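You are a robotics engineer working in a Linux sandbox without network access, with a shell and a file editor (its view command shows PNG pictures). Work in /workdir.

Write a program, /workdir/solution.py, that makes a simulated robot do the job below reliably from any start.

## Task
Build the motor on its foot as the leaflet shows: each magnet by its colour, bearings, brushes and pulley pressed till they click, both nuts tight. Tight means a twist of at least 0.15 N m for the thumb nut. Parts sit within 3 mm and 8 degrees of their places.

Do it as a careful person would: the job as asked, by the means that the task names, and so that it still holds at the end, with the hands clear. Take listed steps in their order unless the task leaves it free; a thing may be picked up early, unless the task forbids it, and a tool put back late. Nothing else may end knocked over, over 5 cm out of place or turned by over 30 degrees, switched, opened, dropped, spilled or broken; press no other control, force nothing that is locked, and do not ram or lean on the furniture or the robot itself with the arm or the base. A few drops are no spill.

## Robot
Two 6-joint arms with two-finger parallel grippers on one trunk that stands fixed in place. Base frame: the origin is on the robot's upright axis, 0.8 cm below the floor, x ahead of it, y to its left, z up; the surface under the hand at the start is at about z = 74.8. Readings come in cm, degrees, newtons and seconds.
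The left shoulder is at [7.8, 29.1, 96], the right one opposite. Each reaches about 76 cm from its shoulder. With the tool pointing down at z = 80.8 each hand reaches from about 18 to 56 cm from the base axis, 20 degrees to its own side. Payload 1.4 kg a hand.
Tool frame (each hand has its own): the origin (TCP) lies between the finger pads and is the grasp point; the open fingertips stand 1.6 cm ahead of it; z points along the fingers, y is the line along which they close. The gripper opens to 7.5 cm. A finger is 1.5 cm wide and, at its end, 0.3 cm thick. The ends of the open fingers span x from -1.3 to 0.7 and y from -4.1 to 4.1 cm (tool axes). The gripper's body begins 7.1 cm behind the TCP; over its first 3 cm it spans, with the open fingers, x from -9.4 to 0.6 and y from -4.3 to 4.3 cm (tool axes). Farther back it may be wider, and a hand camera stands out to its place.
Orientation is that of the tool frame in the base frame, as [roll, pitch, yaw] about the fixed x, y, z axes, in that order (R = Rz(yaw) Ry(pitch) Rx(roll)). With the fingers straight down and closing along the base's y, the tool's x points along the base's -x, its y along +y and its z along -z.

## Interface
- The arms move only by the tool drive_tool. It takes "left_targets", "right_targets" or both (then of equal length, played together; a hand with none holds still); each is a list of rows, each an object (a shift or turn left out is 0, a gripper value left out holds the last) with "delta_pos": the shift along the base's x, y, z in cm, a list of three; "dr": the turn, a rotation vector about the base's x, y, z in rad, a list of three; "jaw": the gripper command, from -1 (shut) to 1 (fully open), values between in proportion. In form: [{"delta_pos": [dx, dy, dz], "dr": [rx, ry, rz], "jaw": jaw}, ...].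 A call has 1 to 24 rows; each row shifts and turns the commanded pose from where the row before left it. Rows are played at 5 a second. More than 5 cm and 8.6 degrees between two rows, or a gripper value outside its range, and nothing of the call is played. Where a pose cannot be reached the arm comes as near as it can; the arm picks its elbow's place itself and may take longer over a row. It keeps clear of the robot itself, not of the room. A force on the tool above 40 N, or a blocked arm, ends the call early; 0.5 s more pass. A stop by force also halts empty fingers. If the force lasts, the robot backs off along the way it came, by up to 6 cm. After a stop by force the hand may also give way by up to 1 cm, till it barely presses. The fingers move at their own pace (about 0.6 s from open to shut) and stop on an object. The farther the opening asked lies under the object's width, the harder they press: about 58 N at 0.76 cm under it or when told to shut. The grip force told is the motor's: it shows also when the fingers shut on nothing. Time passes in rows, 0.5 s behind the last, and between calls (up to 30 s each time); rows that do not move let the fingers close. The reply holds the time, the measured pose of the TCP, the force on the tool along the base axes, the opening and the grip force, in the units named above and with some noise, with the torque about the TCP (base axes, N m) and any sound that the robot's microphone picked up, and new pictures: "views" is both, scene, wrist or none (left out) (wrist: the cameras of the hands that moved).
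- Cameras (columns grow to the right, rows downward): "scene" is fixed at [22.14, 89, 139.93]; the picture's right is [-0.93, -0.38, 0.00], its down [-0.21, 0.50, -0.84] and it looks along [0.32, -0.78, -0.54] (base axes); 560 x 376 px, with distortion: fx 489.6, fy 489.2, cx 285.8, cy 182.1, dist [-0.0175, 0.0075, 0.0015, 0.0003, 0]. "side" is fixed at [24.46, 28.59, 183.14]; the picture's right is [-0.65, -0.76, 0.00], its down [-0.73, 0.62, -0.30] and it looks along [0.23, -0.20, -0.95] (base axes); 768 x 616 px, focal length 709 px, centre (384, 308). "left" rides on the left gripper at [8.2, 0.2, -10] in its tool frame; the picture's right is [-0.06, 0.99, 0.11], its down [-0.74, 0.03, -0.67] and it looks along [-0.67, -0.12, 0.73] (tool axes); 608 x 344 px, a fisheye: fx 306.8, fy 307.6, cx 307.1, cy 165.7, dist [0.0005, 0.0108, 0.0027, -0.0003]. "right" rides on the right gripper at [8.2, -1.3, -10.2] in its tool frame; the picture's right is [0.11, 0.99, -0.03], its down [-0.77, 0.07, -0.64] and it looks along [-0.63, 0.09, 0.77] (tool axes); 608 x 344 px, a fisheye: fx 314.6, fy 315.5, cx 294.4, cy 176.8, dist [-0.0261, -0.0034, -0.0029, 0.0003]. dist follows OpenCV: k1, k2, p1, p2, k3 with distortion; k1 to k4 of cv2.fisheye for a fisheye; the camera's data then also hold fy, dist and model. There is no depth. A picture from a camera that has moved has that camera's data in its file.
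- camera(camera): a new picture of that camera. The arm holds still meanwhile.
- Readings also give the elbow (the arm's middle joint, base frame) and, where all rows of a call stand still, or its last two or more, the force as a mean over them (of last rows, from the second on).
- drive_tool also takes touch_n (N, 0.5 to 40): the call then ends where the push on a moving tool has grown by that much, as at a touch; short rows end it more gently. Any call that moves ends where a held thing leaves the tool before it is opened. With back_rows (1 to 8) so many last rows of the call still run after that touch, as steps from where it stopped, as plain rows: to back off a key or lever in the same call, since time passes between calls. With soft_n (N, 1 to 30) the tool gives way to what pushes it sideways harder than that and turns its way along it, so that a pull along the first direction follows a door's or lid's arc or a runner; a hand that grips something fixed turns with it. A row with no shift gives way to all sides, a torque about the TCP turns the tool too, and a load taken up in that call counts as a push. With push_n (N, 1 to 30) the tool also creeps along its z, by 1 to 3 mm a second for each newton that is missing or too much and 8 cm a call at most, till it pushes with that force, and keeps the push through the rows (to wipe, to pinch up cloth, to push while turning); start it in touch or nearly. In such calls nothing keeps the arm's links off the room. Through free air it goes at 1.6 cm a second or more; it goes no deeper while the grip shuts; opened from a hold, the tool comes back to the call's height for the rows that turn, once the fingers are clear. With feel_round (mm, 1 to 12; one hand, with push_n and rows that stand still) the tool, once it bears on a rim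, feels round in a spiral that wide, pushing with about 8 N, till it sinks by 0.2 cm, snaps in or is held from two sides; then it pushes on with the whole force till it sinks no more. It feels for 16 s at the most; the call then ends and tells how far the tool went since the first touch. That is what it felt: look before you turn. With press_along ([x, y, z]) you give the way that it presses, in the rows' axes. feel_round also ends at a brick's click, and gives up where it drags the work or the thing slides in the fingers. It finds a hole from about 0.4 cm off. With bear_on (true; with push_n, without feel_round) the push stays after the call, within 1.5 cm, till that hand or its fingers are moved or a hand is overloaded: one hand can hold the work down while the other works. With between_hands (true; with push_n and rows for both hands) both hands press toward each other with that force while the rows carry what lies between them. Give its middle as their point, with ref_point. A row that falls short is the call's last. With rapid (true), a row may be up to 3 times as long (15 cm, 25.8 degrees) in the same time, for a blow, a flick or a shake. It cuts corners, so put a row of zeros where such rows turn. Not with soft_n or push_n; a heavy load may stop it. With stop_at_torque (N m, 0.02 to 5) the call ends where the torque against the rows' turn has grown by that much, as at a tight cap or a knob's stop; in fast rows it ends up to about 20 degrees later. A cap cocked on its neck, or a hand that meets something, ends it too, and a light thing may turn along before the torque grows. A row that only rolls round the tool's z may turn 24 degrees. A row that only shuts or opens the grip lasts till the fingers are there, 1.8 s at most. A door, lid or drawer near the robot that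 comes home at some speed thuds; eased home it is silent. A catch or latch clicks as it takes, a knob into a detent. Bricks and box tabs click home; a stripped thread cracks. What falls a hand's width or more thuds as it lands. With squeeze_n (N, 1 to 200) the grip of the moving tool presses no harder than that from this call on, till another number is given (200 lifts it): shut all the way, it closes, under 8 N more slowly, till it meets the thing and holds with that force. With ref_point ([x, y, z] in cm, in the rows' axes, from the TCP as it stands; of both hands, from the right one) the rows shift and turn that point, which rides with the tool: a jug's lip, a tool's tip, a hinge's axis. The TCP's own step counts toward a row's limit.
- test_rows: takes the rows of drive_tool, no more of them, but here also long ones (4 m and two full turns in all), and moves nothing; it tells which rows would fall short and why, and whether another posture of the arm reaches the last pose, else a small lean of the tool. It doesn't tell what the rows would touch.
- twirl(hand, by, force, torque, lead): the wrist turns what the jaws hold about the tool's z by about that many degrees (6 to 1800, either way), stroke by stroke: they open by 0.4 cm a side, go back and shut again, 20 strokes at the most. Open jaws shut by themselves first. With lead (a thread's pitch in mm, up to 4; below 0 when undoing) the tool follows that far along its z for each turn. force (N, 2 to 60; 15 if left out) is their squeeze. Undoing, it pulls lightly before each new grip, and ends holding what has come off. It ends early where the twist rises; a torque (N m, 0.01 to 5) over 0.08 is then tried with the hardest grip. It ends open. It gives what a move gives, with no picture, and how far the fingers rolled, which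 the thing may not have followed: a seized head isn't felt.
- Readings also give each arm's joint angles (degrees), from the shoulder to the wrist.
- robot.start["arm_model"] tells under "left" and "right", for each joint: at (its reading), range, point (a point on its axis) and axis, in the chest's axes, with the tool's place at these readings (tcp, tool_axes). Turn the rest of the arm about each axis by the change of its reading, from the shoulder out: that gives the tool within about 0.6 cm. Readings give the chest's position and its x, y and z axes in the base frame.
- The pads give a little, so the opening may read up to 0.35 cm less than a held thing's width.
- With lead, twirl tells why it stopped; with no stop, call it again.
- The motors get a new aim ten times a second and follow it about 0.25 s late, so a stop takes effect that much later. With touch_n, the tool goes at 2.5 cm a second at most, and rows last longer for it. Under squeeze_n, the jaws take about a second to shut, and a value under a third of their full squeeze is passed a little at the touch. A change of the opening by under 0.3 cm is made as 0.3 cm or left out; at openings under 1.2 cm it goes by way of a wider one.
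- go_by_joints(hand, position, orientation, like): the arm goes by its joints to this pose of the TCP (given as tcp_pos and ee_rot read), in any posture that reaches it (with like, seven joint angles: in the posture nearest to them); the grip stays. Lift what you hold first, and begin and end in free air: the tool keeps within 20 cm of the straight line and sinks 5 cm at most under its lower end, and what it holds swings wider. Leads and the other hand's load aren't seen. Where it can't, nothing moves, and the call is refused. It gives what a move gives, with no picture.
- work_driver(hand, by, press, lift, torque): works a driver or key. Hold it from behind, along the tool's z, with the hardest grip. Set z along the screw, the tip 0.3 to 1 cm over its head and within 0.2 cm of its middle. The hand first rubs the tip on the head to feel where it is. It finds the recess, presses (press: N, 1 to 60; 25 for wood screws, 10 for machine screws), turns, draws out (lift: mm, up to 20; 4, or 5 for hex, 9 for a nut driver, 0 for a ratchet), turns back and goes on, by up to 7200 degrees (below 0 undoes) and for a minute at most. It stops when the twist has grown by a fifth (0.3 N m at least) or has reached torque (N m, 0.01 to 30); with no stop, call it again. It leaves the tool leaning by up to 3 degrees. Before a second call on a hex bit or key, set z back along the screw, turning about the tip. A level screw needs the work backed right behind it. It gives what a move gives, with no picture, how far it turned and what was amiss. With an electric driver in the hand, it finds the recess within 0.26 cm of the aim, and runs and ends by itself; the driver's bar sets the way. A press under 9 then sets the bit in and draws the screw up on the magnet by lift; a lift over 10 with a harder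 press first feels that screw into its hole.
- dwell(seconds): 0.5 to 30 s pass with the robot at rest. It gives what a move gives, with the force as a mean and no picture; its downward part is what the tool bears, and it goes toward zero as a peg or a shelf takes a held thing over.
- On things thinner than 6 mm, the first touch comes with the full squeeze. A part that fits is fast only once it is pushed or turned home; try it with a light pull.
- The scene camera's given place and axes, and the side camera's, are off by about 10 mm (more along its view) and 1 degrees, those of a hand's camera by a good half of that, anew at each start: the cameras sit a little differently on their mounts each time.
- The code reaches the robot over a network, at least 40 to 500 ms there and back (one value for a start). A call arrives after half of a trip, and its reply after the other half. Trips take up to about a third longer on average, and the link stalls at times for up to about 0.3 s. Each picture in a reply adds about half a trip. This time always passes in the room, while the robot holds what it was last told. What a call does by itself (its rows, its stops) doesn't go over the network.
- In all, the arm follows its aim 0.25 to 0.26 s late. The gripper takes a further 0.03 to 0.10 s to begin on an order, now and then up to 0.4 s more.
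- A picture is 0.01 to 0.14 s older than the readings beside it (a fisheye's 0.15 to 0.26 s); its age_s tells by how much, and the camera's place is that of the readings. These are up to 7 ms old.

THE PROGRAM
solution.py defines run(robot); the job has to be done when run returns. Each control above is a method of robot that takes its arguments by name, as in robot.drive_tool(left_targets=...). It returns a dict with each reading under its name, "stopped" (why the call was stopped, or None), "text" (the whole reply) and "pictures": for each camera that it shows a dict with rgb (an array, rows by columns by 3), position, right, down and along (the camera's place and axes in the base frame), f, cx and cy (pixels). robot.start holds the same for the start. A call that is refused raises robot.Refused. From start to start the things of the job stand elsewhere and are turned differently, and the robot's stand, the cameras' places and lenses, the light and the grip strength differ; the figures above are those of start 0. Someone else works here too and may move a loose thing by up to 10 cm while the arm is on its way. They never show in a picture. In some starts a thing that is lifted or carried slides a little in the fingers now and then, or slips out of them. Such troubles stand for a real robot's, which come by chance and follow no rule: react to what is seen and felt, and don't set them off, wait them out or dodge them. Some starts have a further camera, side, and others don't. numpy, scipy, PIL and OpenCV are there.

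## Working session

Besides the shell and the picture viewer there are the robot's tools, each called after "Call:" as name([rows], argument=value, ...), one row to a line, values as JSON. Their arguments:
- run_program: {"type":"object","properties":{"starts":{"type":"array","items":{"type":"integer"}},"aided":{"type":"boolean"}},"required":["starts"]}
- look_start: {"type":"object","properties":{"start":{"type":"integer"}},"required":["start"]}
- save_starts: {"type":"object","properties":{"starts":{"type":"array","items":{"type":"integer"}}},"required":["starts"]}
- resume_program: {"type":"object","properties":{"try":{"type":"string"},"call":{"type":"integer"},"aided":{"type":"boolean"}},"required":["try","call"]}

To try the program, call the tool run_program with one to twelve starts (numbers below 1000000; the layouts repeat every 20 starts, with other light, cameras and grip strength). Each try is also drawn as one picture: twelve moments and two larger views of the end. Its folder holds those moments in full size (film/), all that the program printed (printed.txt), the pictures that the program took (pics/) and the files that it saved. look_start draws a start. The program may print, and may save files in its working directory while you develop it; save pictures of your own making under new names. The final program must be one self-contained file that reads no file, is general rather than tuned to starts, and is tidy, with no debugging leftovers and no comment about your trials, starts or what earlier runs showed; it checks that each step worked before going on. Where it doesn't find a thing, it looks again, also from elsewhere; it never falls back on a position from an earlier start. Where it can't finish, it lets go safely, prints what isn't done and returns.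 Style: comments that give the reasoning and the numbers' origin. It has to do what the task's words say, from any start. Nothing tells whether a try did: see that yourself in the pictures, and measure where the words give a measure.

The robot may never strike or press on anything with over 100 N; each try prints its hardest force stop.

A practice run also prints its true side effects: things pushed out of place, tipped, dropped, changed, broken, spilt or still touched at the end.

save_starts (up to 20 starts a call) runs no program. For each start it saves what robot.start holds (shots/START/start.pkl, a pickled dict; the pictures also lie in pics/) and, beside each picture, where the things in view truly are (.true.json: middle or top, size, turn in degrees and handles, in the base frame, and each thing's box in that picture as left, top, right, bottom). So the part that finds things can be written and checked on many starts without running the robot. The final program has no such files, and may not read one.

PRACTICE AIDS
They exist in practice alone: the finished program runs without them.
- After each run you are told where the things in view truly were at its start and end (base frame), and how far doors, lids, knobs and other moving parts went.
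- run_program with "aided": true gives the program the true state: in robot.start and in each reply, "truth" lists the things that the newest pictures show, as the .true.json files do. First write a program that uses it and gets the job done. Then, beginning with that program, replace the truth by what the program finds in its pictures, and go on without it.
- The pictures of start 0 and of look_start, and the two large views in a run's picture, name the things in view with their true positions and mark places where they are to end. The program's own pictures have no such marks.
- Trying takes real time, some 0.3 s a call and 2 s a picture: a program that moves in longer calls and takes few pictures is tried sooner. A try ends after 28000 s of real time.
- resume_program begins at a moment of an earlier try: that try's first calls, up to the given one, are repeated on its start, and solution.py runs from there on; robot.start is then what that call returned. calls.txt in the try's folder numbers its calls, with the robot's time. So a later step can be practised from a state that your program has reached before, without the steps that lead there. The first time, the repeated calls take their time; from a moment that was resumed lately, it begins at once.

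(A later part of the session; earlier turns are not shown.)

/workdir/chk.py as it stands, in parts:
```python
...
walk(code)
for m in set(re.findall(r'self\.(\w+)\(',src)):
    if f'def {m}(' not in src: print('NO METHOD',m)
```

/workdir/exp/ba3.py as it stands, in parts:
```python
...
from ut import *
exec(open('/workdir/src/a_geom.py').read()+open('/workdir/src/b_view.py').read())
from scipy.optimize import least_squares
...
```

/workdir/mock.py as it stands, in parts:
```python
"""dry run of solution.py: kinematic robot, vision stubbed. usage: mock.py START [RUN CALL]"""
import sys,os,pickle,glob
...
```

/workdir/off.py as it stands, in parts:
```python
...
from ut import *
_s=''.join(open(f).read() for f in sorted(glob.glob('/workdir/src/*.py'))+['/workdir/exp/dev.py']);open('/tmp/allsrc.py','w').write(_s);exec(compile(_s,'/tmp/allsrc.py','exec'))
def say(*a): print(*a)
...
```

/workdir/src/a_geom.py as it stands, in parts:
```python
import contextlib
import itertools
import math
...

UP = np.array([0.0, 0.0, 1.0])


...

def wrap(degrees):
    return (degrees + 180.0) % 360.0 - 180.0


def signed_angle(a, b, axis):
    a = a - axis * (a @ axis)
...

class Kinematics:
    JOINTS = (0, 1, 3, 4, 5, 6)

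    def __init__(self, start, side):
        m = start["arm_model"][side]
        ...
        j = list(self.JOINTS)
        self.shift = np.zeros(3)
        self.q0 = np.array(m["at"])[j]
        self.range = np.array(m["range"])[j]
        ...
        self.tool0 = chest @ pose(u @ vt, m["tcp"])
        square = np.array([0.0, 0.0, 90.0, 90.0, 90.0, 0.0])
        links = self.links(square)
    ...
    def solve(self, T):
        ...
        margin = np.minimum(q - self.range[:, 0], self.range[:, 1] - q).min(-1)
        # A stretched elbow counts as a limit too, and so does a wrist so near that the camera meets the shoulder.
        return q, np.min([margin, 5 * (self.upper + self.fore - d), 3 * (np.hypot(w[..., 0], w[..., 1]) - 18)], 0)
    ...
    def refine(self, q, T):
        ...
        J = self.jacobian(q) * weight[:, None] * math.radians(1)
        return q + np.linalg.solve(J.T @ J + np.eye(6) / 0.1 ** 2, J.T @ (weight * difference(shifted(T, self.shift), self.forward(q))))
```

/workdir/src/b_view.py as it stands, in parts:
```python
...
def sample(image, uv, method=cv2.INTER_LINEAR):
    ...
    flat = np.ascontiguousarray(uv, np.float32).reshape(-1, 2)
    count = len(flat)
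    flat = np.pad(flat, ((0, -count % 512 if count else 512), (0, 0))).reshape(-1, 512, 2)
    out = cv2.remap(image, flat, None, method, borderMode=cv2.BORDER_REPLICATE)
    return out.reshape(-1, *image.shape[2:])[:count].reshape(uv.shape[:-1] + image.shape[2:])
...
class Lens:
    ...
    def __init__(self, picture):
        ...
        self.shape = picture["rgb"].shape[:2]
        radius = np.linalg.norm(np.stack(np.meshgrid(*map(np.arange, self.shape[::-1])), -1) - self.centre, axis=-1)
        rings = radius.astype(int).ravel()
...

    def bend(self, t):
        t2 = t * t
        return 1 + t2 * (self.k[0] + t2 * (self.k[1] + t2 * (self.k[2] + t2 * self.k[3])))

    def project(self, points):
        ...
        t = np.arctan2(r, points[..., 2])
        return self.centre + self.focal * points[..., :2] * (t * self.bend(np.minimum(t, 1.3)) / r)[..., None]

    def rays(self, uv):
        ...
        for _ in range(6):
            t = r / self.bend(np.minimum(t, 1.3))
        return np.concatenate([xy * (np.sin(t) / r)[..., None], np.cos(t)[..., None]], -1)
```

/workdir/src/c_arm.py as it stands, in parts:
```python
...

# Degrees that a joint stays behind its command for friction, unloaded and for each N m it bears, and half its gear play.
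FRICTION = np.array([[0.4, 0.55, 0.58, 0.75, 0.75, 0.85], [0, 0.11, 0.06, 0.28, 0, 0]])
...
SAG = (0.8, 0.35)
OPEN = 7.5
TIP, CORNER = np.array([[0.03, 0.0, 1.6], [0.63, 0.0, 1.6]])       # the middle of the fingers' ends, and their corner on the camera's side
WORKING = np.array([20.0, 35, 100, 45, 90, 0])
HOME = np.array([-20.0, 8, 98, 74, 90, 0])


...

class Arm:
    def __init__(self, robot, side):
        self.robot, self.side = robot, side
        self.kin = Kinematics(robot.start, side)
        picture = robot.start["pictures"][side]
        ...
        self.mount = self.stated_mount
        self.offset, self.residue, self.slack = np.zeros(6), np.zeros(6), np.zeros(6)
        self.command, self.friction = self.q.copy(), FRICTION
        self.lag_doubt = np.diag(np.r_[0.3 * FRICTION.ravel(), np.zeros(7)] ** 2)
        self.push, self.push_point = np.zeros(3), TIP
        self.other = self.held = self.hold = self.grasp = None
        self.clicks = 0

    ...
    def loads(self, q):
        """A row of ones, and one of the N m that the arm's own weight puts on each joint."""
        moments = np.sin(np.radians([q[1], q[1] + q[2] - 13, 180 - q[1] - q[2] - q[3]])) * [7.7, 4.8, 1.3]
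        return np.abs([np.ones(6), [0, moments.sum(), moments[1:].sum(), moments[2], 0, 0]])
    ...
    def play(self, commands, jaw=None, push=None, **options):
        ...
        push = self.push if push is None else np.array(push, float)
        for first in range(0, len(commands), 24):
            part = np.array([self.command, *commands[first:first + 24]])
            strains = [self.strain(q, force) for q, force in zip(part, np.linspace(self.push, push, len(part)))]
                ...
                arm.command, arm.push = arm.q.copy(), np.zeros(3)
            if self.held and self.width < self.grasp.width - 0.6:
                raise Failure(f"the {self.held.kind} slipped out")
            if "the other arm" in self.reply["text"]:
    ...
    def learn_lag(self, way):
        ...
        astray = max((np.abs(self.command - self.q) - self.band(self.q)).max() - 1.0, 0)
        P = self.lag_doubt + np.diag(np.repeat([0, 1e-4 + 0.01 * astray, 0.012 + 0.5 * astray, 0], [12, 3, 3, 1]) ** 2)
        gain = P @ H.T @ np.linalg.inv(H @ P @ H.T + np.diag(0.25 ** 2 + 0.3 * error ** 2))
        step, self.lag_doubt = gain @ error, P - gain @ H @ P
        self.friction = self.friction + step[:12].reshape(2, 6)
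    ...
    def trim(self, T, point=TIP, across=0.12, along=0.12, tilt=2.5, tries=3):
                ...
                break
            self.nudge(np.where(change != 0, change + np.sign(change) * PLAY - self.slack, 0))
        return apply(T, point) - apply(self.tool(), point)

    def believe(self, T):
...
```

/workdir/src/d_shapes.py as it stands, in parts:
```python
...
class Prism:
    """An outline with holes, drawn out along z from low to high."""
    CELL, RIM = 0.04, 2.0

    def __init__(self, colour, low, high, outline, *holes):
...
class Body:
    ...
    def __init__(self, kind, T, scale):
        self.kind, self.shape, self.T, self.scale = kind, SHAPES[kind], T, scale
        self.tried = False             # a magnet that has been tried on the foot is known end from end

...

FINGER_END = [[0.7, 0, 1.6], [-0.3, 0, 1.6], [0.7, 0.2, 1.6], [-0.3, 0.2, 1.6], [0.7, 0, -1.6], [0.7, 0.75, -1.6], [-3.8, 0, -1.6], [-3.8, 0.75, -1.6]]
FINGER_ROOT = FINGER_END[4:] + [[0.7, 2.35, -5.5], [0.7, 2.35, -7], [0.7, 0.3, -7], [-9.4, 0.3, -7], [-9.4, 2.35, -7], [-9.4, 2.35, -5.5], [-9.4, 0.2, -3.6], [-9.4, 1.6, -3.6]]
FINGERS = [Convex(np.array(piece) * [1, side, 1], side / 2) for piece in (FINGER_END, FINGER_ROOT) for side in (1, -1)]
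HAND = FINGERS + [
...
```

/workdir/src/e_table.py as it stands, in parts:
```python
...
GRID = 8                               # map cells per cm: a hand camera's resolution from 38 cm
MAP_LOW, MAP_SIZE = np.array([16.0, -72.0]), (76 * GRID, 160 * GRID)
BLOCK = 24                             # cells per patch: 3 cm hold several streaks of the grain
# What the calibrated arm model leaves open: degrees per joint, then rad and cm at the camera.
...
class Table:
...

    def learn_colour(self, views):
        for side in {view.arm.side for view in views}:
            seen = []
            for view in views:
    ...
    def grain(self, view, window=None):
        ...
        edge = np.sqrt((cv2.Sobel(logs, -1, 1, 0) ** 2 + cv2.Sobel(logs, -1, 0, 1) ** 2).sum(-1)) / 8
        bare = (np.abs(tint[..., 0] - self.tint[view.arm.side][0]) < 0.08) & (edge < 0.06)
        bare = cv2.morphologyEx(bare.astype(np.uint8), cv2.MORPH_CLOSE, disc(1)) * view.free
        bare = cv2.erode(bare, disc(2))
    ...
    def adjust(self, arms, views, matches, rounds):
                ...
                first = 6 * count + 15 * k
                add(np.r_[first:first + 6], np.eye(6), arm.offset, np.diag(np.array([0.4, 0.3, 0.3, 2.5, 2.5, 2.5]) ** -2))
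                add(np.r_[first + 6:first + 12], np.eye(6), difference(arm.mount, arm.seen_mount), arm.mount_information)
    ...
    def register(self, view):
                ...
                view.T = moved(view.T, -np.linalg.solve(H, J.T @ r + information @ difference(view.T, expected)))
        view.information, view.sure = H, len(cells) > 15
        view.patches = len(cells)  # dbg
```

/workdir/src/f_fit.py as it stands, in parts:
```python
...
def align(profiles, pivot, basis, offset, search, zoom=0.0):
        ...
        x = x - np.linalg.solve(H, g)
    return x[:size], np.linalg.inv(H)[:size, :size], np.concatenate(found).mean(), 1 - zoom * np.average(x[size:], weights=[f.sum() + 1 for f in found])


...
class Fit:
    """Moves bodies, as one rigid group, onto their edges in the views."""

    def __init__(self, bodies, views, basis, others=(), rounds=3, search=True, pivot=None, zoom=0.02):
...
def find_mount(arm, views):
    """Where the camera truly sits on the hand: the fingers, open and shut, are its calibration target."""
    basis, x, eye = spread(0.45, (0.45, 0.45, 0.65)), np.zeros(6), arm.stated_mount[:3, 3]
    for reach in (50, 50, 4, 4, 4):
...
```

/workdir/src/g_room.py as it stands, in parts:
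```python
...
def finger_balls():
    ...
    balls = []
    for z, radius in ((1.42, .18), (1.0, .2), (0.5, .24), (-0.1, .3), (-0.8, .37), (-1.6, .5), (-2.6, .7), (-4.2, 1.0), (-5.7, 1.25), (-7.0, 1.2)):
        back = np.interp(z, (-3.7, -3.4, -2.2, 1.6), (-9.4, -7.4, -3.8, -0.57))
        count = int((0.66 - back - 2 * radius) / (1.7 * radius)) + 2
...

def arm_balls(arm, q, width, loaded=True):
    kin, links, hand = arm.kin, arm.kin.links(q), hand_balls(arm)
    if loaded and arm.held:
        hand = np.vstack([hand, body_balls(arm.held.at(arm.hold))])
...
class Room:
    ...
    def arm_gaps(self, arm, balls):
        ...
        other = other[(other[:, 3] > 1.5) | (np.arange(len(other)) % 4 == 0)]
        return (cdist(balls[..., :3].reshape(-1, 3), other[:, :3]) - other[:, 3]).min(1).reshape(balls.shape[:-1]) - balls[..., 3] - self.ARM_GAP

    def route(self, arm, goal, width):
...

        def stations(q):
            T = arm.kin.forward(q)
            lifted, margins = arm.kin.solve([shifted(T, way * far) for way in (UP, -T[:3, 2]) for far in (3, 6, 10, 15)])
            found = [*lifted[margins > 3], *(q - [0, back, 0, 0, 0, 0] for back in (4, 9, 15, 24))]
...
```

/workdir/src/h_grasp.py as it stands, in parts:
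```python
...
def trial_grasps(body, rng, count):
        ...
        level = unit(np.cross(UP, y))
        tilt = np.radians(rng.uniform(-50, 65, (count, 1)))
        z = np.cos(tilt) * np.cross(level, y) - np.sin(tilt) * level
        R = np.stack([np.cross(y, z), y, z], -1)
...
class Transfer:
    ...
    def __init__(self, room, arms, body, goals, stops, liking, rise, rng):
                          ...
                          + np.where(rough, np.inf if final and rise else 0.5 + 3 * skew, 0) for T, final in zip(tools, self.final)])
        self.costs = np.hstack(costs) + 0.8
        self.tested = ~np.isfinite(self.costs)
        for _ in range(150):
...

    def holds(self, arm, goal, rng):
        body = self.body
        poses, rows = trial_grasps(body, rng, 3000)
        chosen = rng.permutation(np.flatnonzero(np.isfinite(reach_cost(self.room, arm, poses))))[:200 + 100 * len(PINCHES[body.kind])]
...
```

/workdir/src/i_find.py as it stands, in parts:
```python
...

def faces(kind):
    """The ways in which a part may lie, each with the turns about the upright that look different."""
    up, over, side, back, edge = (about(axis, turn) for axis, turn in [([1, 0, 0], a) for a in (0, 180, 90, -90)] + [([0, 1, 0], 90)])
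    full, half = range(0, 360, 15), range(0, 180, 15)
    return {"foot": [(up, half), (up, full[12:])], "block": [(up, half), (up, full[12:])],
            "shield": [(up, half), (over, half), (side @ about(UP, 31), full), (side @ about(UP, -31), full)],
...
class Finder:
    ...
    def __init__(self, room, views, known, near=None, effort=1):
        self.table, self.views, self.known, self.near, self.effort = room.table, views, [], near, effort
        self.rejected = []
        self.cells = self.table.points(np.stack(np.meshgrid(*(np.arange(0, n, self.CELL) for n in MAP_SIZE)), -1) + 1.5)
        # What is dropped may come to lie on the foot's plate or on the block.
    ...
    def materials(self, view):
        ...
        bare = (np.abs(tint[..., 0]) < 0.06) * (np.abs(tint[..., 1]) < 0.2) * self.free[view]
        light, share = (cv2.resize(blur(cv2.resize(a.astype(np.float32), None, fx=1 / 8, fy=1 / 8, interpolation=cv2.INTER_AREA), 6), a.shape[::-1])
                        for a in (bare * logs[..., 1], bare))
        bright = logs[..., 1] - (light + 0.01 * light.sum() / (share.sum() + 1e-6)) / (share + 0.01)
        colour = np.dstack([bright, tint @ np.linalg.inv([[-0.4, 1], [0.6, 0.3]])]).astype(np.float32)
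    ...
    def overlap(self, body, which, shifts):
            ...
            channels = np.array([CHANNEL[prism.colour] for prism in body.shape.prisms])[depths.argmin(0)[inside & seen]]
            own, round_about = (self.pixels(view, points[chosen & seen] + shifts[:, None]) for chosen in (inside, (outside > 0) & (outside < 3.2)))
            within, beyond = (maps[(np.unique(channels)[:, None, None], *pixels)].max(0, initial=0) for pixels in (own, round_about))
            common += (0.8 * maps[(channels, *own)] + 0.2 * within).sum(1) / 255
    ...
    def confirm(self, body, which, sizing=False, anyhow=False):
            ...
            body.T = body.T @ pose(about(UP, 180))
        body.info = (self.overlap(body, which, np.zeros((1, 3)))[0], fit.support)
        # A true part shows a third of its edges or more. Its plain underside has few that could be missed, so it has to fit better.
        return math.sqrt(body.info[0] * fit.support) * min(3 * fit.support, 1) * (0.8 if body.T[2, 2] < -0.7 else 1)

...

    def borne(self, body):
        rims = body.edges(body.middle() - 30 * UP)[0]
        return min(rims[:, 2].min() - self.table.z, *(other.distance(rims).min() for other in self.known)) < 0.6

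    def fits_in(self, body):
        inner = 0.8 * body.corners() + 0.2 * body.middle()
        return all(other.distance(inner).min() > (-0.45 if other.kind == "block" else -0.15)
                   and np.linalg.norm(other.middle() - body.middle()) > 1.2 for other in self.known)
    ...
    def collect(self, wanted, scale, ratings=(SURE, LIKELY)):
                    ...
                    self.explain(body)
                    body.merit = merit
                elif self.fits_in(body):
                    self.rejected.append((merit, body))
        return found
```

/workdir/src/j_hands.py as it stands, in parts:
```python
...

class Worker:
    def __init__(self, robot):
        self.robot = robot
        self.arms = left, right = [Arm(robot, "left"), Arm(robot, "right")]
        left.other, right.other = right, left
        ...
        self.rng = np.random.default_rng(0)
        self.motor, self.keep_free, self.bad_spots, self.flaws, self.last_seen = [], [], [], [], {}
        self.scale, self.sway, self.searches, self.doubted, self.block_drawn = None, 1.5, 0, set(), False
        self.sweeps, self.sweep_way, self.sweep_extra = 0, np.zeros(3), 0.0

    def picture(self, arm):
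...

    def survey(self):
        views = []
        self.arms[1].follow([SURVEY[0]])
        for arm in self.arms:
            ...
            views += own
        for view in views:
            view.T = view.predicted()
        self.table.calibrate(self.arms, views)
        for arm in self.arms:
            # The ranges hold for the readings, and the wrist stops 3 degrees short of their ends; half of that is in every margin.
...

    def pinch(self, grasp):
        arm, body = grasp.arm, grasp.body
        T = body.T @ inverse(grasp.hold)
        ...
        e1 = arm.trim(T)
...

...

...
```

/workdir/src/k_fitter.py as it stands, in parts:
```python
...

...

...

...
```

```bash
cd /workdir && cp -r src /tmp/src_before_tidy && cat > t_.py <<'EOF'
from ed import *
sub('src/a_geom.py','import contextlib\n','''"""Builds the motor kit on its foot, in the leaflet's order.

The parts fit with about half a millimetre of play, while the soft arms are millimetres and degrees off their readings.
So the hand cameras guide every move:

1. Both arms survey the table. Matching the pictures on its grain calibrates the arms and gives the table's height.
2. Parts are found by their colour and outline, and measured by fitting their shapes to the edges in the pictures.
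3. The foot is slid to where both hands reach it.
4. Each part is taken, regrasped on the table if need be, aimed while the other hand's camera watches, and lowered.
5. A step is done only when the part is seen in its place, its click is heard, or the nut's twist is felt.
   Otherwise the robot lays down what it holds, looks again and tries anew.

Lengths are in cm, forces in N and angles in degrees; the turn in a twist (turn, shift) is in radians.
Poses are 4 x 4 matrices in the base frame.
"""
import contextlib
''','''UP = np.array([0.0, 0.0, 1.0])
''','''# ---------------------------------------------------------------- geometry

UP = np.array([0.0, 0.0, 1.0])
''','''def wrap(degrees):
    return (degrees + 180.0) % 360.0 - 180.0


''','','''class Kinematics:
    JOINTS = (0, 1, 3, 4, 5, 6)
''','''class Kinematics:
    """An arm as robot.start describes it: an upright axis, three level ones in a plane, and two more in the wrist."""
    JOINTS = (0, 1, 3, 4, 5, 6)        # the third of the seven readings is no joint and stays at 0
''','''        self.shift = np.zeros(3)
''','''        self.shift = np.zeros(3)       # how far the arm's base truly is from the model's
''','''        square = np.array(''','''        # In this posture all axes lie along the base's, so the lengths for the closed-form solution can be read off.
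        square = np.array(''',
'''        # A stretched elbow counts as a limit too, and so does a wrist so near that the camera meets the shoulder.''',
'''        # A stretched elbow counts as a limit too, and so does a wrist within 18 cm, where the camera would meet the shoulder.''',
'''        return q + np.linalg.solve(J.T @ J + np.eye(6) / 0.1 ** 2, J.T @ (weight * difference(shifted(T, self.shift), self.forward(q))))''',
'''        miss = weight * difference(shifted(T, self.shift), self.forward(q))
        return q + np.linalg.solve(J.T @ J + np.eye(6) / 0.1 ** 2, J.T @ miss)''')
sub('src/b_view.py','''    count = len(flat)
''','''    count = len(flat)
    # cv2.remap takes fewer than 32767 rows or columns, so the list is folded.
''','''        radius = np.linalg.norm(np.stack(''','''        # Beyond the lens's circle the picture is black but for the sensor's grain (under 22 of 255); 6 pixels allow for its soft rim.
        radius = np.linalg.norm(np.stack(''','''    def bend(self, t):
        t2 = t * t
''','''    def bend(self, t):
        t2 = np.minimum(t, 1.3) ** 2   # the picture ends about 1.2 rad off the axis, and the polynomial's worth with it
''','self.bend(np.minimum(t, 1.3)) / r','self.bend(t) / r','r / self.bend(np.minimum(t, 1.3))','r / self.bend(t)')
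sub('src/c_arm.py','''# Degrees that a joint stays behind its command for friction, unloaded and for each N m it bears, and half its gear play.''',
'''# These four describe this type of arm, as measured from commands against readings and from readings against pictures.
# Degrees that a joint stays behind its command for friction, unloaded and for each N m it bears, and half its gear play.''',
'''OPEN = 7.5
TIP, CORNER = np.array([[0.03, 0.0, 1.6], [0.63, 0.0, 1.6]])       # the middle of the fingers' ends, and their corner on the camera's side
WORKING = np.array([20.0, 35, 100, 45, 90, 0])
HOME = np.array([-20.0, 8, 98, 74, 90, 0])
''','''
OPEN = 7.5                             # the gripper's full opening
# The middle of the fingers' ends, and their corner on the camera's side, in tool axes.
TIP, CORNER = np.array([[0.03, 0.0, 1.6], [0.63, 0.0, 1.6]])
# Postures with the tool down: at work in front of the robot, and out of the way, high on the arm's own side.
WORKING, HOME = np.array([[20.0, 35, 100, 45, 90, 0], [-20.0, 8, 98, 74, 90, 0]])
''','''class Arm:
''','''class Arm:
    """Drives an arm by its joints. q is what the motors read, command what they are told, angles() where the links truly are."""

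''','''        self.offset, self.residue, self.slack = np.zeros(6), np.zeros(6), np.zeros(6)
''','''        # Between readings and true angles lie the calibrated offsets, what the last picture showed beyond them, and the play.
        self.offset, self.residue, self.slack = np.zeros(6), np.zeros(6), np.zeros(6)
''','''        self.other = self.held = self.hold = self.grasp = None
''','''        self.other = self.held = self.hold = self.grasp = None     # hold is the held body's pose in tool axes
''','''        moments = np.sin(''','''        # Held level, the upper arm, the forearm (with its 13 degree crank) and the hand make 7.7, 4.8 and 1.3 N m.
        moments = np.sin(''','''        for first in range(0, len(commands), 24):
''','''        for first in range(0, len(commands), 24):                  # a call takes 24 rows
''','''            if self.held and self.width < self.grasp.width - 0.6:
''','''            if self.held and self.width < self.grasp.width - 0.6:  # the pads' give explains 0.35 at most
''','''        P = self.lag_doubt + np.diag(np.repeat([0, 1e-4 + 0.01 * astray, 0.012 + 0.5 * astray, 0], [12, 3, 3, 1]) ** 2)
''','''        P = self.lag_doubt + np.diag(np.repeat([0, 1e-4 + 0.01 * astray, 0.012 + 0.5 * astray, 0], [12, 3, 3, 1]) ** 2)
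        # Where a joint comes to rest scatters by a quarter of a degree; large errors count less, as they may come from a touch.
''','''            self.nudge(np.where(change != 0, change + np.sign(change) * PLAY - self.slack, 0))
        return apply(T, point) - apply(self.tool(), point)
''','''            self.nudge(np.where(change != 0, change + np.sign(change) * PLAY - self.slack, 0))
''')
sub('src/d_shapes.py','''    CELL, RIM = 0.04, 2.0
''','''    CELL, RIM = 0.04, 2.0              # its table of distances is finer than the parts' play, and reaches this far beyond it
''',"self.tried = False             # a magnet that has been tried on the foot is known end from end","self.tried = False             # a part whose ends look alike is known end from end once it has been tried in its seat",
'''FINGER_END = [[0.7, 0, 1.6], [-0.3, 0, 1.6], [0.7, 0.2, 1.6], [-0.3, 0.2, 1.6], [0.7, 0, -1.6], [0.7, 0.75, -1.6], [-3.8, 0, -1.6], [-3.8, 0.75, -1.6]]
FINGER_ROOT = FINGER_END[4:] + [[0.7, 2.35, -5.5], [0.7, 2.35, -7], [0.7, 0.3, -7], [-9.4, 0.3, -7], [-9.4, 2.35, -7], [-9.4, 2.35, -5.5], [-9.4, 0.2, -3.6], [-9.4, 1.6, -3.6]]
''','''# The gripper's stated sizes, filled in with what the cameras show of it.
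FINGER_END = [[0.7, 0, 1.6], [-0.3, 0, 1.6], [0.7, 0.2, 1.6], [-0.3, 0.2, 1.6],
              [0.7, 0, -1.6], [0.7, 0.75, -1.6], [-3.8, 0, -1.6], [-3.8, 0.75, -1.6]]
FINGER_ROOT = FINGER_END[4:] + [[0.7, 2.35, -5.5], [0.7, 2.35, -7], [0.7, 0.3, -7], [-9.4, 0.3, -7],
                                [-9.4, 2.35, -7], [-9.4, 2.35, -5.5], [-9.4, 0.2, -3.6], [-9.4, 1.6, -3.6]]
''')
sub('src/e_table.py','''MAP_LOW, MAP_SIZE = np.array([16.0, -72.0]), (76 * GRID, 160 * GRID)
''','''MAP_LOW, MAP_SIZE = np.array([16.0, -72.0]), (76 * GRID, 160 * GRID)   # all that the arms can reach
''','''        bare = (np.abs(tint[..., 0] - self.tint[view.arm.side][0]) < 0.08) & (edge < 0.06)
''','''        # Bare table has its even tint within 8 %, and no step of more than 6 % a pixel.
        bare = (np.abs(tint[..., 0] - self.tint[view.arm.side][0]) < 0.08) & (edge < 0.06)
''','''                add(np.r_[first:first + 6], np.eye(6), arm.offset,''','''                # The hand is 2 to 6 degrees off its reading but only millimetres off its place, so the wrist has most of the offset.
                add(np.r_[first:first + 6], np.eye(6), arm.offset,''','''        view.information, view.sure = H, len(cells) > 15
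''','''        view.information, view.sure = H, len(cells) > 15           # fewer patches don't outvote a few false ones
''','''    def learn_colour(self, views):
''','''    def learn_colour(self, views):
        """Each camera has its own colour cast. From 30 to 62 cm ahead most of what it sees is table, so the median is the table's tint."""
''')
sub('src/f_fit.py','''    return x[:size], np.linalg.inv(H)[:size, :size], np.concatenate(found).mean(), 1 - zoom * np.average(x[size:], weights=[f.sum() + 1 for f in found])
''','''    looks = 1 - zoom * np.average(x[size:], weights=[f.sum() + 1 for f in found])
    return x[:size], np.linalg.inv(H)[:size, :size], np.concatenate(found).mean(), looks
''','''    """Moves bodies, as one rigid group, onto their edges in the views."""
''','''    """Moves bodies, as one rigid group, onto their edges in the views; the columns of basis are the twists that are likely.

    Of the count of edge points in sight, support is the share that is found. Many true edges have too little contrast,
    so a body that is there gets 0.35 to 0.6, and one that isn't, under 0.2; the callers' limits lie between.
    """
''','''    for view in views:
        view.T = view.predicted()
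    return support
''','''    for view in views:
        view.T = view.predicted()
''','''    basis, x, eye = spread(0.45, (0.45, 0.45, 0.65))''','''    # A hand camera's data are off by about half a degree and half a centimetre, more along its view.
    basis, x, eye = spread(0.45, (0.45, 0.45, 0.65))''')
sub('src/g_room.py','''    for z, radius in ((1.42, .18), (1.0, .2), (0.5, .24), (-0.1, .3), (-0.8, .37), (-1.6, .5), (-2.6, .7), (-4.2, 1.0), (-5.7, 1.25), (-7.0, 1.2)):
''','''    for z, radius in ((1.42, 0.18), (1.0, 0.2), (0.5, 0.24), (-0.1, 0.3), (-0.8, 0.37),
                      (-1.6, 0.5), (-2.6, 0.7), (-4.2, 1.0), (-5.7, 1.25), (-7.0, 1.2)):
''','''def arm_balls(arm, q, width, loaded=True):
''','''def arm_balls(arm, q, width, loaded=True):
    """Balls that cover the hand, what it holds, the wrist and the forearm (some 8 cm thick), for one or many postures."""
''','''        return (cdist(balls[..., :3].reshape(-1, 3), other[:, :3]) - other[:, 3]).min(1).reshape(balls.shape[:-1]) - balls[..., 3] - self.ARM_GAP
''','''        nearest = (cdist(balls[..., :3].reshape(-1, 3), other[:, :3]) - other[:, 3]).min(1)
        return nearest.reshape(balls.shape[:-1]) - balls[..., 3] - self.ARM_GAP
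''','''        def stations(q):
''','''        def stations(q):
            """Postures within straight reach of q: raised, drawn back, or part of the way home."""
''')
sub('src/h_grasp.py','''        tilt = np.radians(rng.uniform(-50, 65, (count, 1)))
''','''        tilt = np.radians(rng.uniform(-50, 65, (count, 1)))        # any farther, the gripper's body or the camera meets the table
''','''    def holds(self, arm, goal, rng):
''','''    def holds(self, arm, goal, rng):
        """Poses of the body in tool axes: some that suit it as it lies, and some that suit it at the goal."""
''','''        self.costs = np.hstack(costs) + 0.8
''','''        self.costs = np.hstack(costs) + 0.8                        # a usual cost of crowding, till the test tells better
''')
sub('src/i_find.py','''        self.rejected = []
''','''        self.rejected = []  # dbg
''','''        body.info = (self.overlap(body, which, np.zeros((1, 3)))[0], fit.support)
''','''        share = self.overlap(body, which, np.zeros((1, 3)))[0]
        body.info = (share, fit.support)  # dbg
''','math.sqrt(body.info[0] * fit.support)','math.sqrt(share * fit.support)','''                    body.merit = merit
                elif self.fits_in(body):
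                    self.rejected.append((merit, body))
''','''                    body.merit = merit  # dbg
                elif self.fits_in(body):  # dbg
                    self.rejected.append((merit, body))  # dbg
''','''        light, share = (cv2.resize(blur(cv2.resize(a.astype(np.float32), None, fx=1 / 8, fy=1 / 8, interpolation=cv2.INTER_AREA), 6), a.shape[::-1])
                        for a in (bare * logs[..., 1], bare))
''','''        light, share = haze(bare * logs[..., 1]), haze(bare)       # the bare table round about tells how bright the light is
''','''def faces(kind):''','''def haze(image):
    """A blur of some 50 pixels, made quickly at an eighth of the size."""
    small = cv2.resize(image.astype(np.float32), None, fx=1 / 8, fy=1 / 8, interpolation=cv2.INTER_AREA)
    return cv2.resize(blur(small, 6), image.shape[::-1])


def faces(kind):''','''    up, over, side, back, edge = (about(axis, turn) for axis, turn in [([1, 0, 0], a) for a in (0, 180, 90, -90)] + [([0, 1, 0], 90)])
    full, half = range(0, 360, 15), range(0, 180, 15)
''','''    up, over, side, back = (about([1, 0, 0], turn) for turn in (0, 180, 90, -90))
    edge, full, half = about([0, 1, 0], 90), range(0, 360, 15), range(0, 180, 15)
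    # The shield's straight edges run at 31 degrees to its length; a fallen armature rests on its disc and one end of its shaft.
''','''            own, round_about = (self.pixels(view, points[chosen & seen] + shifts[:, None]) for chosen in (inside, (outside > 0) & (outside < 3.2)))
''','''            fringe = (outside > 0) & (outside < 3.2)
            own, round_about = (self.pixels(view, points[chosen & seen] + shifts[:, None]) for chosen in (inside, fringe))
''','''    def borne(self, body):
''','''    def borne(self, body):
        """Whether the body touches anything, as well as 6 mm of error can tell."""
''','''    def fits_in(self, body):
''','''    def fits_in(self, body):
        """Whether the body keeps out of the known ones. A brush fills its slot, so more is allowed for the block."""
''')
sub('src/j_hands.py','''class Worker:
''','''class Worker:
    """Knows where things are, and moves loose parts about."""

''','''        self.motor, self.keep_free, self.bad_spots, self.flaws, self.last_seen = [], [], [], [], {}
        self.scale, self.sway, self.searches, self.doubted, self.block_drawn = None, 1.5, 0, set(), False
        self.sweeps, self.sweep_way, self.sweep_extra = 0, np.zeros(3), 0.0
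''','''        self.motor, self.flaws = [], []                            # the foot and what is fitted on it; what is amiss there
        self.scale, self.sway = None, 1.5                          # the kit's size; degrees that the shaft may lean by now
        self.keep_free, self.bad_spots = [], []                    # where nothing is to be set down
        self.last_seen, self.doubted, self.searches = {}, set(), 0
        self.sweeps, self.sweep_way, self.sweep_extra, self.block_drawn = 0, np.zeros(3), 0.0, False
''','''        fit = self.locate(arm, body, 1, 0.1)
        T = body.T @ inverse(grasp.hold)
        e0 = apply(T, TIP) - apply(arm.tool(), TIP)
        e1 = arm.trim(T)
        say("  refit", fit.twist[3:], "err", e0, e1)
''','''        self.locate(arm, body, 1, 0.1)
        arm.trim(body.T @ inverse(grasp.hold))
''','''            e = arm.trim(T, across=0.08, along=0.25)''','''            arm.trim(T, across=0.08, along=0.25)''','say("  at", e, ','say("  at", ',
'        e = arm.trim(block.T @ T,','        arm.trim(block.T @ T,','say("  comb", e, ','say("  comb", ',
'''        self.views = [self.picture(arm)]
        snap(self, "scoop")
''','','''        self.views = [self.picture(arm)]
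        snap(self, "comb")
        for share''','        for share','''        self.views = [self.picture(arm)]
        snap(self, "comb")
''','','            t0 = time.time()\n','            t0 = time.time()  # dbg\n',
'''    def survey(self):
''','''    def survey(self):
        """Pictures the table from both arms, and calibrates them by it. Shut fingers hide the least."""
''','''    def pinch(self, grasp):
''','''    def pinch(self, grasp):
        """Takes a body, measuring it anew from just above it and once more with the fingers round it."""
''','''    def set_down(self, arm, goals, extra=0.0):
''','''    def set_down(self, arm, goals, extra=0.0):
        """Lowers the held part till the table bears it, lets go, and sees where it has come to rest."""
''','''        # The fingers go deeper as they close.
''','''        # The fingers go deeper as they close; 0.3 cm is the least by which the opening can change.
''','''        # Where the brush crosses the line between the fingers' deepest corners, and half its width there.
''','''        # Where the brush crosses the line between the fingers' deepest corners, and half the width of its 1.18 cm cap there.
''','''    def placings(self, body, faces):
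''','''    def placings(self, body, faces):
        """Poses on the free spots, for each way of lying and every 30 degrees about the upright."""
''')
sub('src/k_fitter.py','''class Fitter(Worker):
''','''class Fitter(Worker):
    """Brings a held part to a place on the motor within a fraction of a millimetre."""

''','''            wide = widening_fit(self.motor, [view], bases, self.room.without(*self.motor), 0.3)
            if np.abs(wide.twist * [6, 6, 6, 1, 1, 1]).max() > 0.1 or wide.support < 0.27:
''','''            wide = widening_fit(self.motor, [view], bases, self.room.without(*self.motor), 0.3)  # dbg=
            if np.abs(wide.twist * [6, 6, 6, 1, 1, 1]).max() > 0.1 or wide.support < 0.27:  # dbg
''','            self.views = [view]\n','            self.views = [view]  # dbg\n','view.T, view.fit = inverse(fit.change) @ view.T, fit','view.T = inverse(fit.change) @ view.T',
'        self.views = views\n        if fit','        self.views = views  # dbg\n        if fit','            self.views = views\n','            self.views = views  # dbg\n',
'rounds=4, pivot=target.T[:3, 3])\n','rounds=4, pivot=target.T[:3, 3])  # dbg=\n','        before = apply(arm.tool(), point)\n','        before = apply(arm.tool(), point)  # dbg\n',
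'''            vague = max(np.linalg.inv(insights(self.room, views, each, apply(body.T, point), reach))[:2, :2].trace() for each in loose) ** 0.5
''','''            doubts = [np.linalg.inv(insights(self.room, views, each, apply(body.T, point), reach)) for each in loose]
            vague = math.sqrt(max(doubt[:2, :2].trace() for doubt in doubts))
''','''        """Pushes down, harder and harder, at a point of the tool till something snaps home."""
''','''        """Pushes down, harder and harder, at a point of the tool till something snaps home.

        Push fits take up to 25 N, and the joints' friction a few more; beyond that, fingertips slide off.
        """
''','''        for patience in (0.8, 1.1, 1.4, 1.8, 2.4, np.inf):
''','''        # Each correction scatters by about as much as is asked for, so the demand is eased from one to the next.
        for patience in (0.8, 1.1, 1.4, 1.8, 2.4, np.inf):
''','''        for k, shift in enumerate(''','''        # Should the measurement be off, the later aims lie about one play's width to each side.
        for k, shift in enumerate(''','''            if fit.support > 0.2 and np.linalg.norm(miss[3:]) < 0.3''','''            # The task allows 3 mm and 8 degrees.
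            if fit.support > 0.2 and np.linalg.norm(miss[3:]) < 0.3''')
sub('src/l_drag.py','''                    yield costs[k], rows[k, 1] > 0, Grasp(arm, self.foot, inverse(poses[k]) @ self.foot.T, rows[k, 0], rows[k, 0] + 1.2, rows[k, 2:])
''','''                    hold, width = inverse(poses[k]) @ self.foot.T, rows[k, 0]
                    yield costs[k], rows[k, 1] > 0, Grasp(arm, self.foot, hold, width, width + 1.2, rows[k, 2:])
''','''                total = cost + extra + sum(BOTHER.get(body.kind, 1.0) for body in blockers) + sum(min(BOTHER.get(body.kind, 1.0), 12) for body in risked)
''','''                total = cost + extra + bother(blockers) + bother(risked, 12)
''','sum(BOTHER.get(body.kind, 1.0) for body in swept)','bother(swept)','''def awkwardness(''','''def bother(bodies, most=np.inf):
    return sum(min(BOTHER.get(body.kind, 1.0), most) for body in bodies)


def awkwardness(''','''    def consider(self, way, cost, grasps):
''','''    def consider(self, way, cost, grasps):
        """Keeps this way, with the grasp that suits it best, if it is cheaper than the best so far."""
''')
sub('src/m_job.py','            t0 = time.time()\n','            t0 = time.time()  # dbg\n',
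'''            arm.held, felt, out = None, 0.0, []
''','''            arm.held, felt = None, 0.0
            out = []  # dbg
''','arm.band(arm.q)[5])))\n','arm.band(arm.q)[5])))  # dbg\n','            tip = nut.local(apply(arm.tool(), TIP))\n','            tip = nut.local(apply(arm.tool(), TIP))  # dbg\n',
'''class Job(Fitter):
''','''class Job(Fitter):
    """The leaflet's steps. The heights of seats and mouths are those of the faces in SHAPES on which each part comes to lie."""

''','''                to = max(last, now - (360''','''                # From loose to tight takes only some 30 degrees, so near the end the twist is read at short intervals.
                to = max(last, now - (360''','''                now, felt = to, arm.torque[2] - arm.band(arm.q)[5] * STIFFNESS[5]
''','''                now, felt = to, arm.torque[2] - arm.band(arm.q)[5] * STIFFNESS[5]       # less the wrist's own friction
''','''    def tighten_nuts(self):
''','''    def tighten_nuts(self):
        """Snugs both nuts, then tightens them in turn. The task asks for 0.15 N m, and the reading may be 0.1 off."""
''','''    def fit_armature(self):
''','''    def fit_armature(self):
        """Its core goes between the magnets first, then its shaft's stub into the bearing."""
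''','''    def fit_can(self):
''','''    def fit_can(self):
        """It passes the shaft with room to spare, then goes over the armature's disc and over the magnets."""
''','''    def fit_shield(self):
''','''    def fit_shield(self):
        """It goes onto the shaft first, and from 3.3 cm above its seat onto the studs."""
''','''    def attempt(self, step, *details):
''','''    def attempt(self, step, *details):
        """Does a step, looking anew after each trouble, and tells whether it worked."""
''','''def heading(arm, near):
''','''def heading(arm, near):
    """The hand's heading as downward() counts it, within half a turn of a given one."""
''')
EOF
python3 t_.py; grep -n "wrap(" src/*.py exp/*.py off.py mock.py | head -3
cat > strip.py <<'EOF'
import glob,re,ast,sys
out=[]
for l in ''.join(open(f).read() for f in sorted(glob.glob('src/*.py'))).split('\n'):
    if re.match(r'\s*(say|snap)\(',l) or l.endswith('# dbg'): continue
    if l.endswith('# dbg='): l=re.sub(r'^(\s*)\w+ = ',r'\1',l[:-6].rstrip())
    out.append(l)
s='\n'.join(out);open(sys.argv[1] if len(sys.argv)>1 else 'solution.py','w').write(s)
tree=ast.parse(s)
for f in ast.walk(tree):
    if isinstance(f,ast.FunctionDef):
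        N=[n for n in ast.walk(f) if isinstance(n,ast.Name)];used={n.id for n in N if isinstance(n.ctx,ast.Load)}
        for x in ({n.id for n in N}|{a.arg for a in f.args.args})-used-{'_','self'}: print('unused',f.name,x)
for x in set(re.findall(r'def (\w+)',s))|set(re.findall(r'\b[A-Z_]{3,}\b',s))|set(re.findall(r'self\.(\w+)',s)):
    if len(re.findall(r'\b'+x+r'\b',s))<2: print('once',x)
print(len(out),'lines; >130:',sum(len(l)>130 for l in out),'>140:',sum(len(l)>140 for l in out))
EOF
python3 strip.py && python3 chk.py
```

```text
unused any_lean arm
unused needed_lean arm
unused little_lean arm
unused measure_hold before
once TM_CCORR_NORMED
once INTER_NEAREST
once MORPH_ELLIPSE
once BORDER_REPLICATE
once INTER_CUBIC
once TCP
once ZYX
3121 lines; >130: 42 >140: 3
```

```bash
cd /workdir && python3 - <<'EOF'
from ed import *
sub('src/j_hands.py','        before, arm.hold = arm.hold, inverse(arm.tool()) @ body.T\n','        before = arm.hold  # dbg\n        arm.hold = inverse(arm.tool()) @ body.T\n')
EOF
awk 'length>130 && !/^ *(say|snap)\(/ && !/# dbg/ {print FILENAME":"FNR":"$0}' src/*.py | sed 's/^src\///'
```

```text
b_view.py:36:        # Beyond the lens's circle the picture is black but for the sensor's grain (under 22 of 255); 6 pixels allow for its soft rim.
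d_shapes.py:235:                   for side, root in ((1, [[0.69, 2.51, -5.32], [0.61, 2.4, -6.5]]), (-1, [[0.66, 2.41, -5.1], [1.12, 2.05, -6.5]]))}
e_table.py:110:        """Each camera has its own colour cast. From 30 to 62 cm ahead most of what it sees is table, so the median is the table's tint."""
e_table.py:219:                # The hand is 2 to 6 degrees off its reading but only millimetres off its place, so the wrist has most of the offset.
f_fit.py:26:        shift = np.stack([((self.view.project(self.points + 0.01 * e) - self.uv) * self.normal).sum(1) * 100 for e in np.eye(3)], 1)
f_fit.py:64:    Js = [np.c_[J, np.outer(p.jacobian(pivot)[:, 3:] @ (pivot - p.view.T[:3, 3]) * zoom, own)] for p, J, own in zip(profiles, Js, np.eye(count))]
g_room.py:17:    return np.c_[np.linspace(a, b, int(np.linalg.norm(np.subtract(b, a)) / (1.5 * radius)) + 2)] @ np.eye(3, 4) + [0, 0, 0, radius]
g_room.py:34:    return np.vstack([FINGER_BALLS, FINGER_BALLS * [1, -1, 1, 1], PALM_BALLS, string_of_balls([0, 0, -12.5], camera, 1.0), [*camera, 1.8]])
g_room.py:74:        self.open = (cv2.distanceTransform(1 - unseen, cv2.DIST_L2, 5) - cv2.distanceTransform(unseen, cv2.DIST_L2, 5)) / GRID + 0.5
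h_grasp.py:205:                          + np.where(rough, np.inf if final and rise else 0.5 + 3 * skew, 0) for T, final in zip(tools, self.final)])
h_grasp.py:225:        chosen = rng.permutation(np.flatnonzero(np.isfinite(reach_cost(self.room, arm, poses))))[:200 + 100 * len(PINCHES[body.kind])]
h_grasp.py:229:        return np.vstack([np.linalg.inv(poses[chosen]) @ body.T, np.linalg.inv(late_poses) @ goal]), np.r_[rows[chosen], late_rows]
i_find.py:40:            "magnet": [(side, half), (up, full), (back, half)], "brush": [(side, full), (edge, full), (up, half[::2]), (over, half[::2])],
i_find.py:41:            "armature": [(up, [0]), (about([1, 0, 0], 68), full), (about([1, 0, 0], 108), full)], "fan": [(up, [0, 15, 30]), (over, [0])],
i_find.py:74:                cv2.circle(free, tuple(map(int, uv)), int((1.25 * radius + 0.3) * view.lens.focal[0] / np.linalg.norm(offset)), 0, -1)
i_find.py:98:        return pixels, self.free[view][pixels] / (1 + (np.linalg.norm(self.cells - view.T[:3, 3], axis=-1) / 45) ** 6).astype(np.float32)
i_find.py:108:                    cv2.fillConvexPoly(mask, cv2.convexHull(view.project(body.world(prism.corners())).round().astype(np.int32)), 1)
i_find.py:116:        return sum(maps[channel][pixels] * weight for maps, (pixels, weight) in zip(self.maps, votes)) / (sum(w for _, w in votes) + 0.1) / 255
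i_find.py:119:        """The cells of things that are wider than any part that may still be unknown: the leaflet, and the room round the table."""
i_find.py:161:            within, beyond = (maps[(np.unique(channels)[:, None, None], *pixels)].max(0, initial=0) for pixels in (own, round_about))
i_find.py:203:        # A true part shows a third of its edges or more. Its plain underside has few that could be missed, so it has to fit better.
i_watch.py:59:        variance = sum(np.trace(np.linalg.inv(H + insight(view, body, room.bodies, point, reach))) for body, H in zip(bodies, before))
j_hands.py:55:            # The ranges hold for the readings, and the wrist stops 3 degrees short of their ends; half of that is in every margin.
j_hands.py:95:        found = views and Finder(self.room, views, self.room.without(body, *riders), body.middle()).collect([body.kind], self.scale)
j_hands.py:113:        """Looks in views for what is missing: first the foot, which tells the kit's size, then the block, which may hold parts."""
j_hands.py:143:        """Looks for missing parts where they were last seen, in the block, all over the table, and wherever their colour shows."""
j_hands.py:240:            return downward(block.world([POCKET, 0, 2.4 - depth]) + aside + np.outer(0.6 * np.sin(np.radians(leans)), UP), headings, leans)
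j_hands.py:244:        self.sweep_extra = np.clip(self.sweep_extra - 0.8 * (body.middle() - block.world([POCKET, 0, 0])) @ self.sweep_way, -0.5, 0.3)
j_hands.py:272:            return self.comb(arm, block, inverse(block.T) @ combs[k], np.sign(offsets[k]), halves[k] + thickness - self.sweep_extra)
j_hands.py:295:        """From pose T in the block's axes, a finger goes down by the pocket's wall and opens till its pad is `end` from the middle."""
j_hands.py:314:        """Draws a thing nearer with the shut fingertips over its far edge: rolled on its side, a hand reaches 6 cm farther than it pinches."""
j_hands.py:319:        edge = max(section[body.distance(body.middle() + section) < 0.05], key=lambda point: point @ (out + 1.5 * UP), default=0 * UP)
j_hands.py:438:        room = np.min([other.distance(spots + 0.5 * UP) - 0.4 * np.ptp(other.corners()[:, 2]) for other in self.room.without(body)], 0)
j_hands.py:500:                body.T = pose(block.T[:3, :3], body.T[:3, 3])      # its slot tells how it is turned better than its small cap does
k_fitter.py:13:        return Fit(copies, [view], np.linalg.cholesky(doubt), self.room.without(*self.motor), 3 - view.sure, not view.sure, zoom=0.0)
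k_fitter.py:190:        costs = np.array([rating(self.room, arm, tools, opening, body) + travel(arm, arm.kin.solve(tools)[0]) / 10 for arm in self.arms])
k_fitter.py:233:                views.append(self.watch(each, [body], body.middle(), views, body.shape.radius) if fresh else self.look_at_motor(each))
k_fitter.py:240:            if fit.support > 0.2 and np.linalg.norm(miss[3:]) < 0.3 and np.linalg.norm(miss[:3 - is_round(body)]) < math.radians(8):
l_drag.py:40:    """Balls that cover the plate along a way on which it is drawn by a stud: that rolls between the pads, by 3 degrees a cm at most."""
l_drag.py:42:    ways = [[pose(about(UP, sign * turn), pivot) @ shifted(T, -pivots[0]) for turn, pivot in zip(turns, pivots)] for sign in (1, -1)]
m_job.py:196:        free = np.isfinite(rating(self.room, arm, downward(self.motor[0].world([x, 0, NUT_GRIP]), headings), NUT_OPENING, nut, -2))
m_job.py:197:        run = max((list(group) for good, group in itertools.groupby(range(len(free)), free.__getitem__) if good), key=len, default=[0])
```

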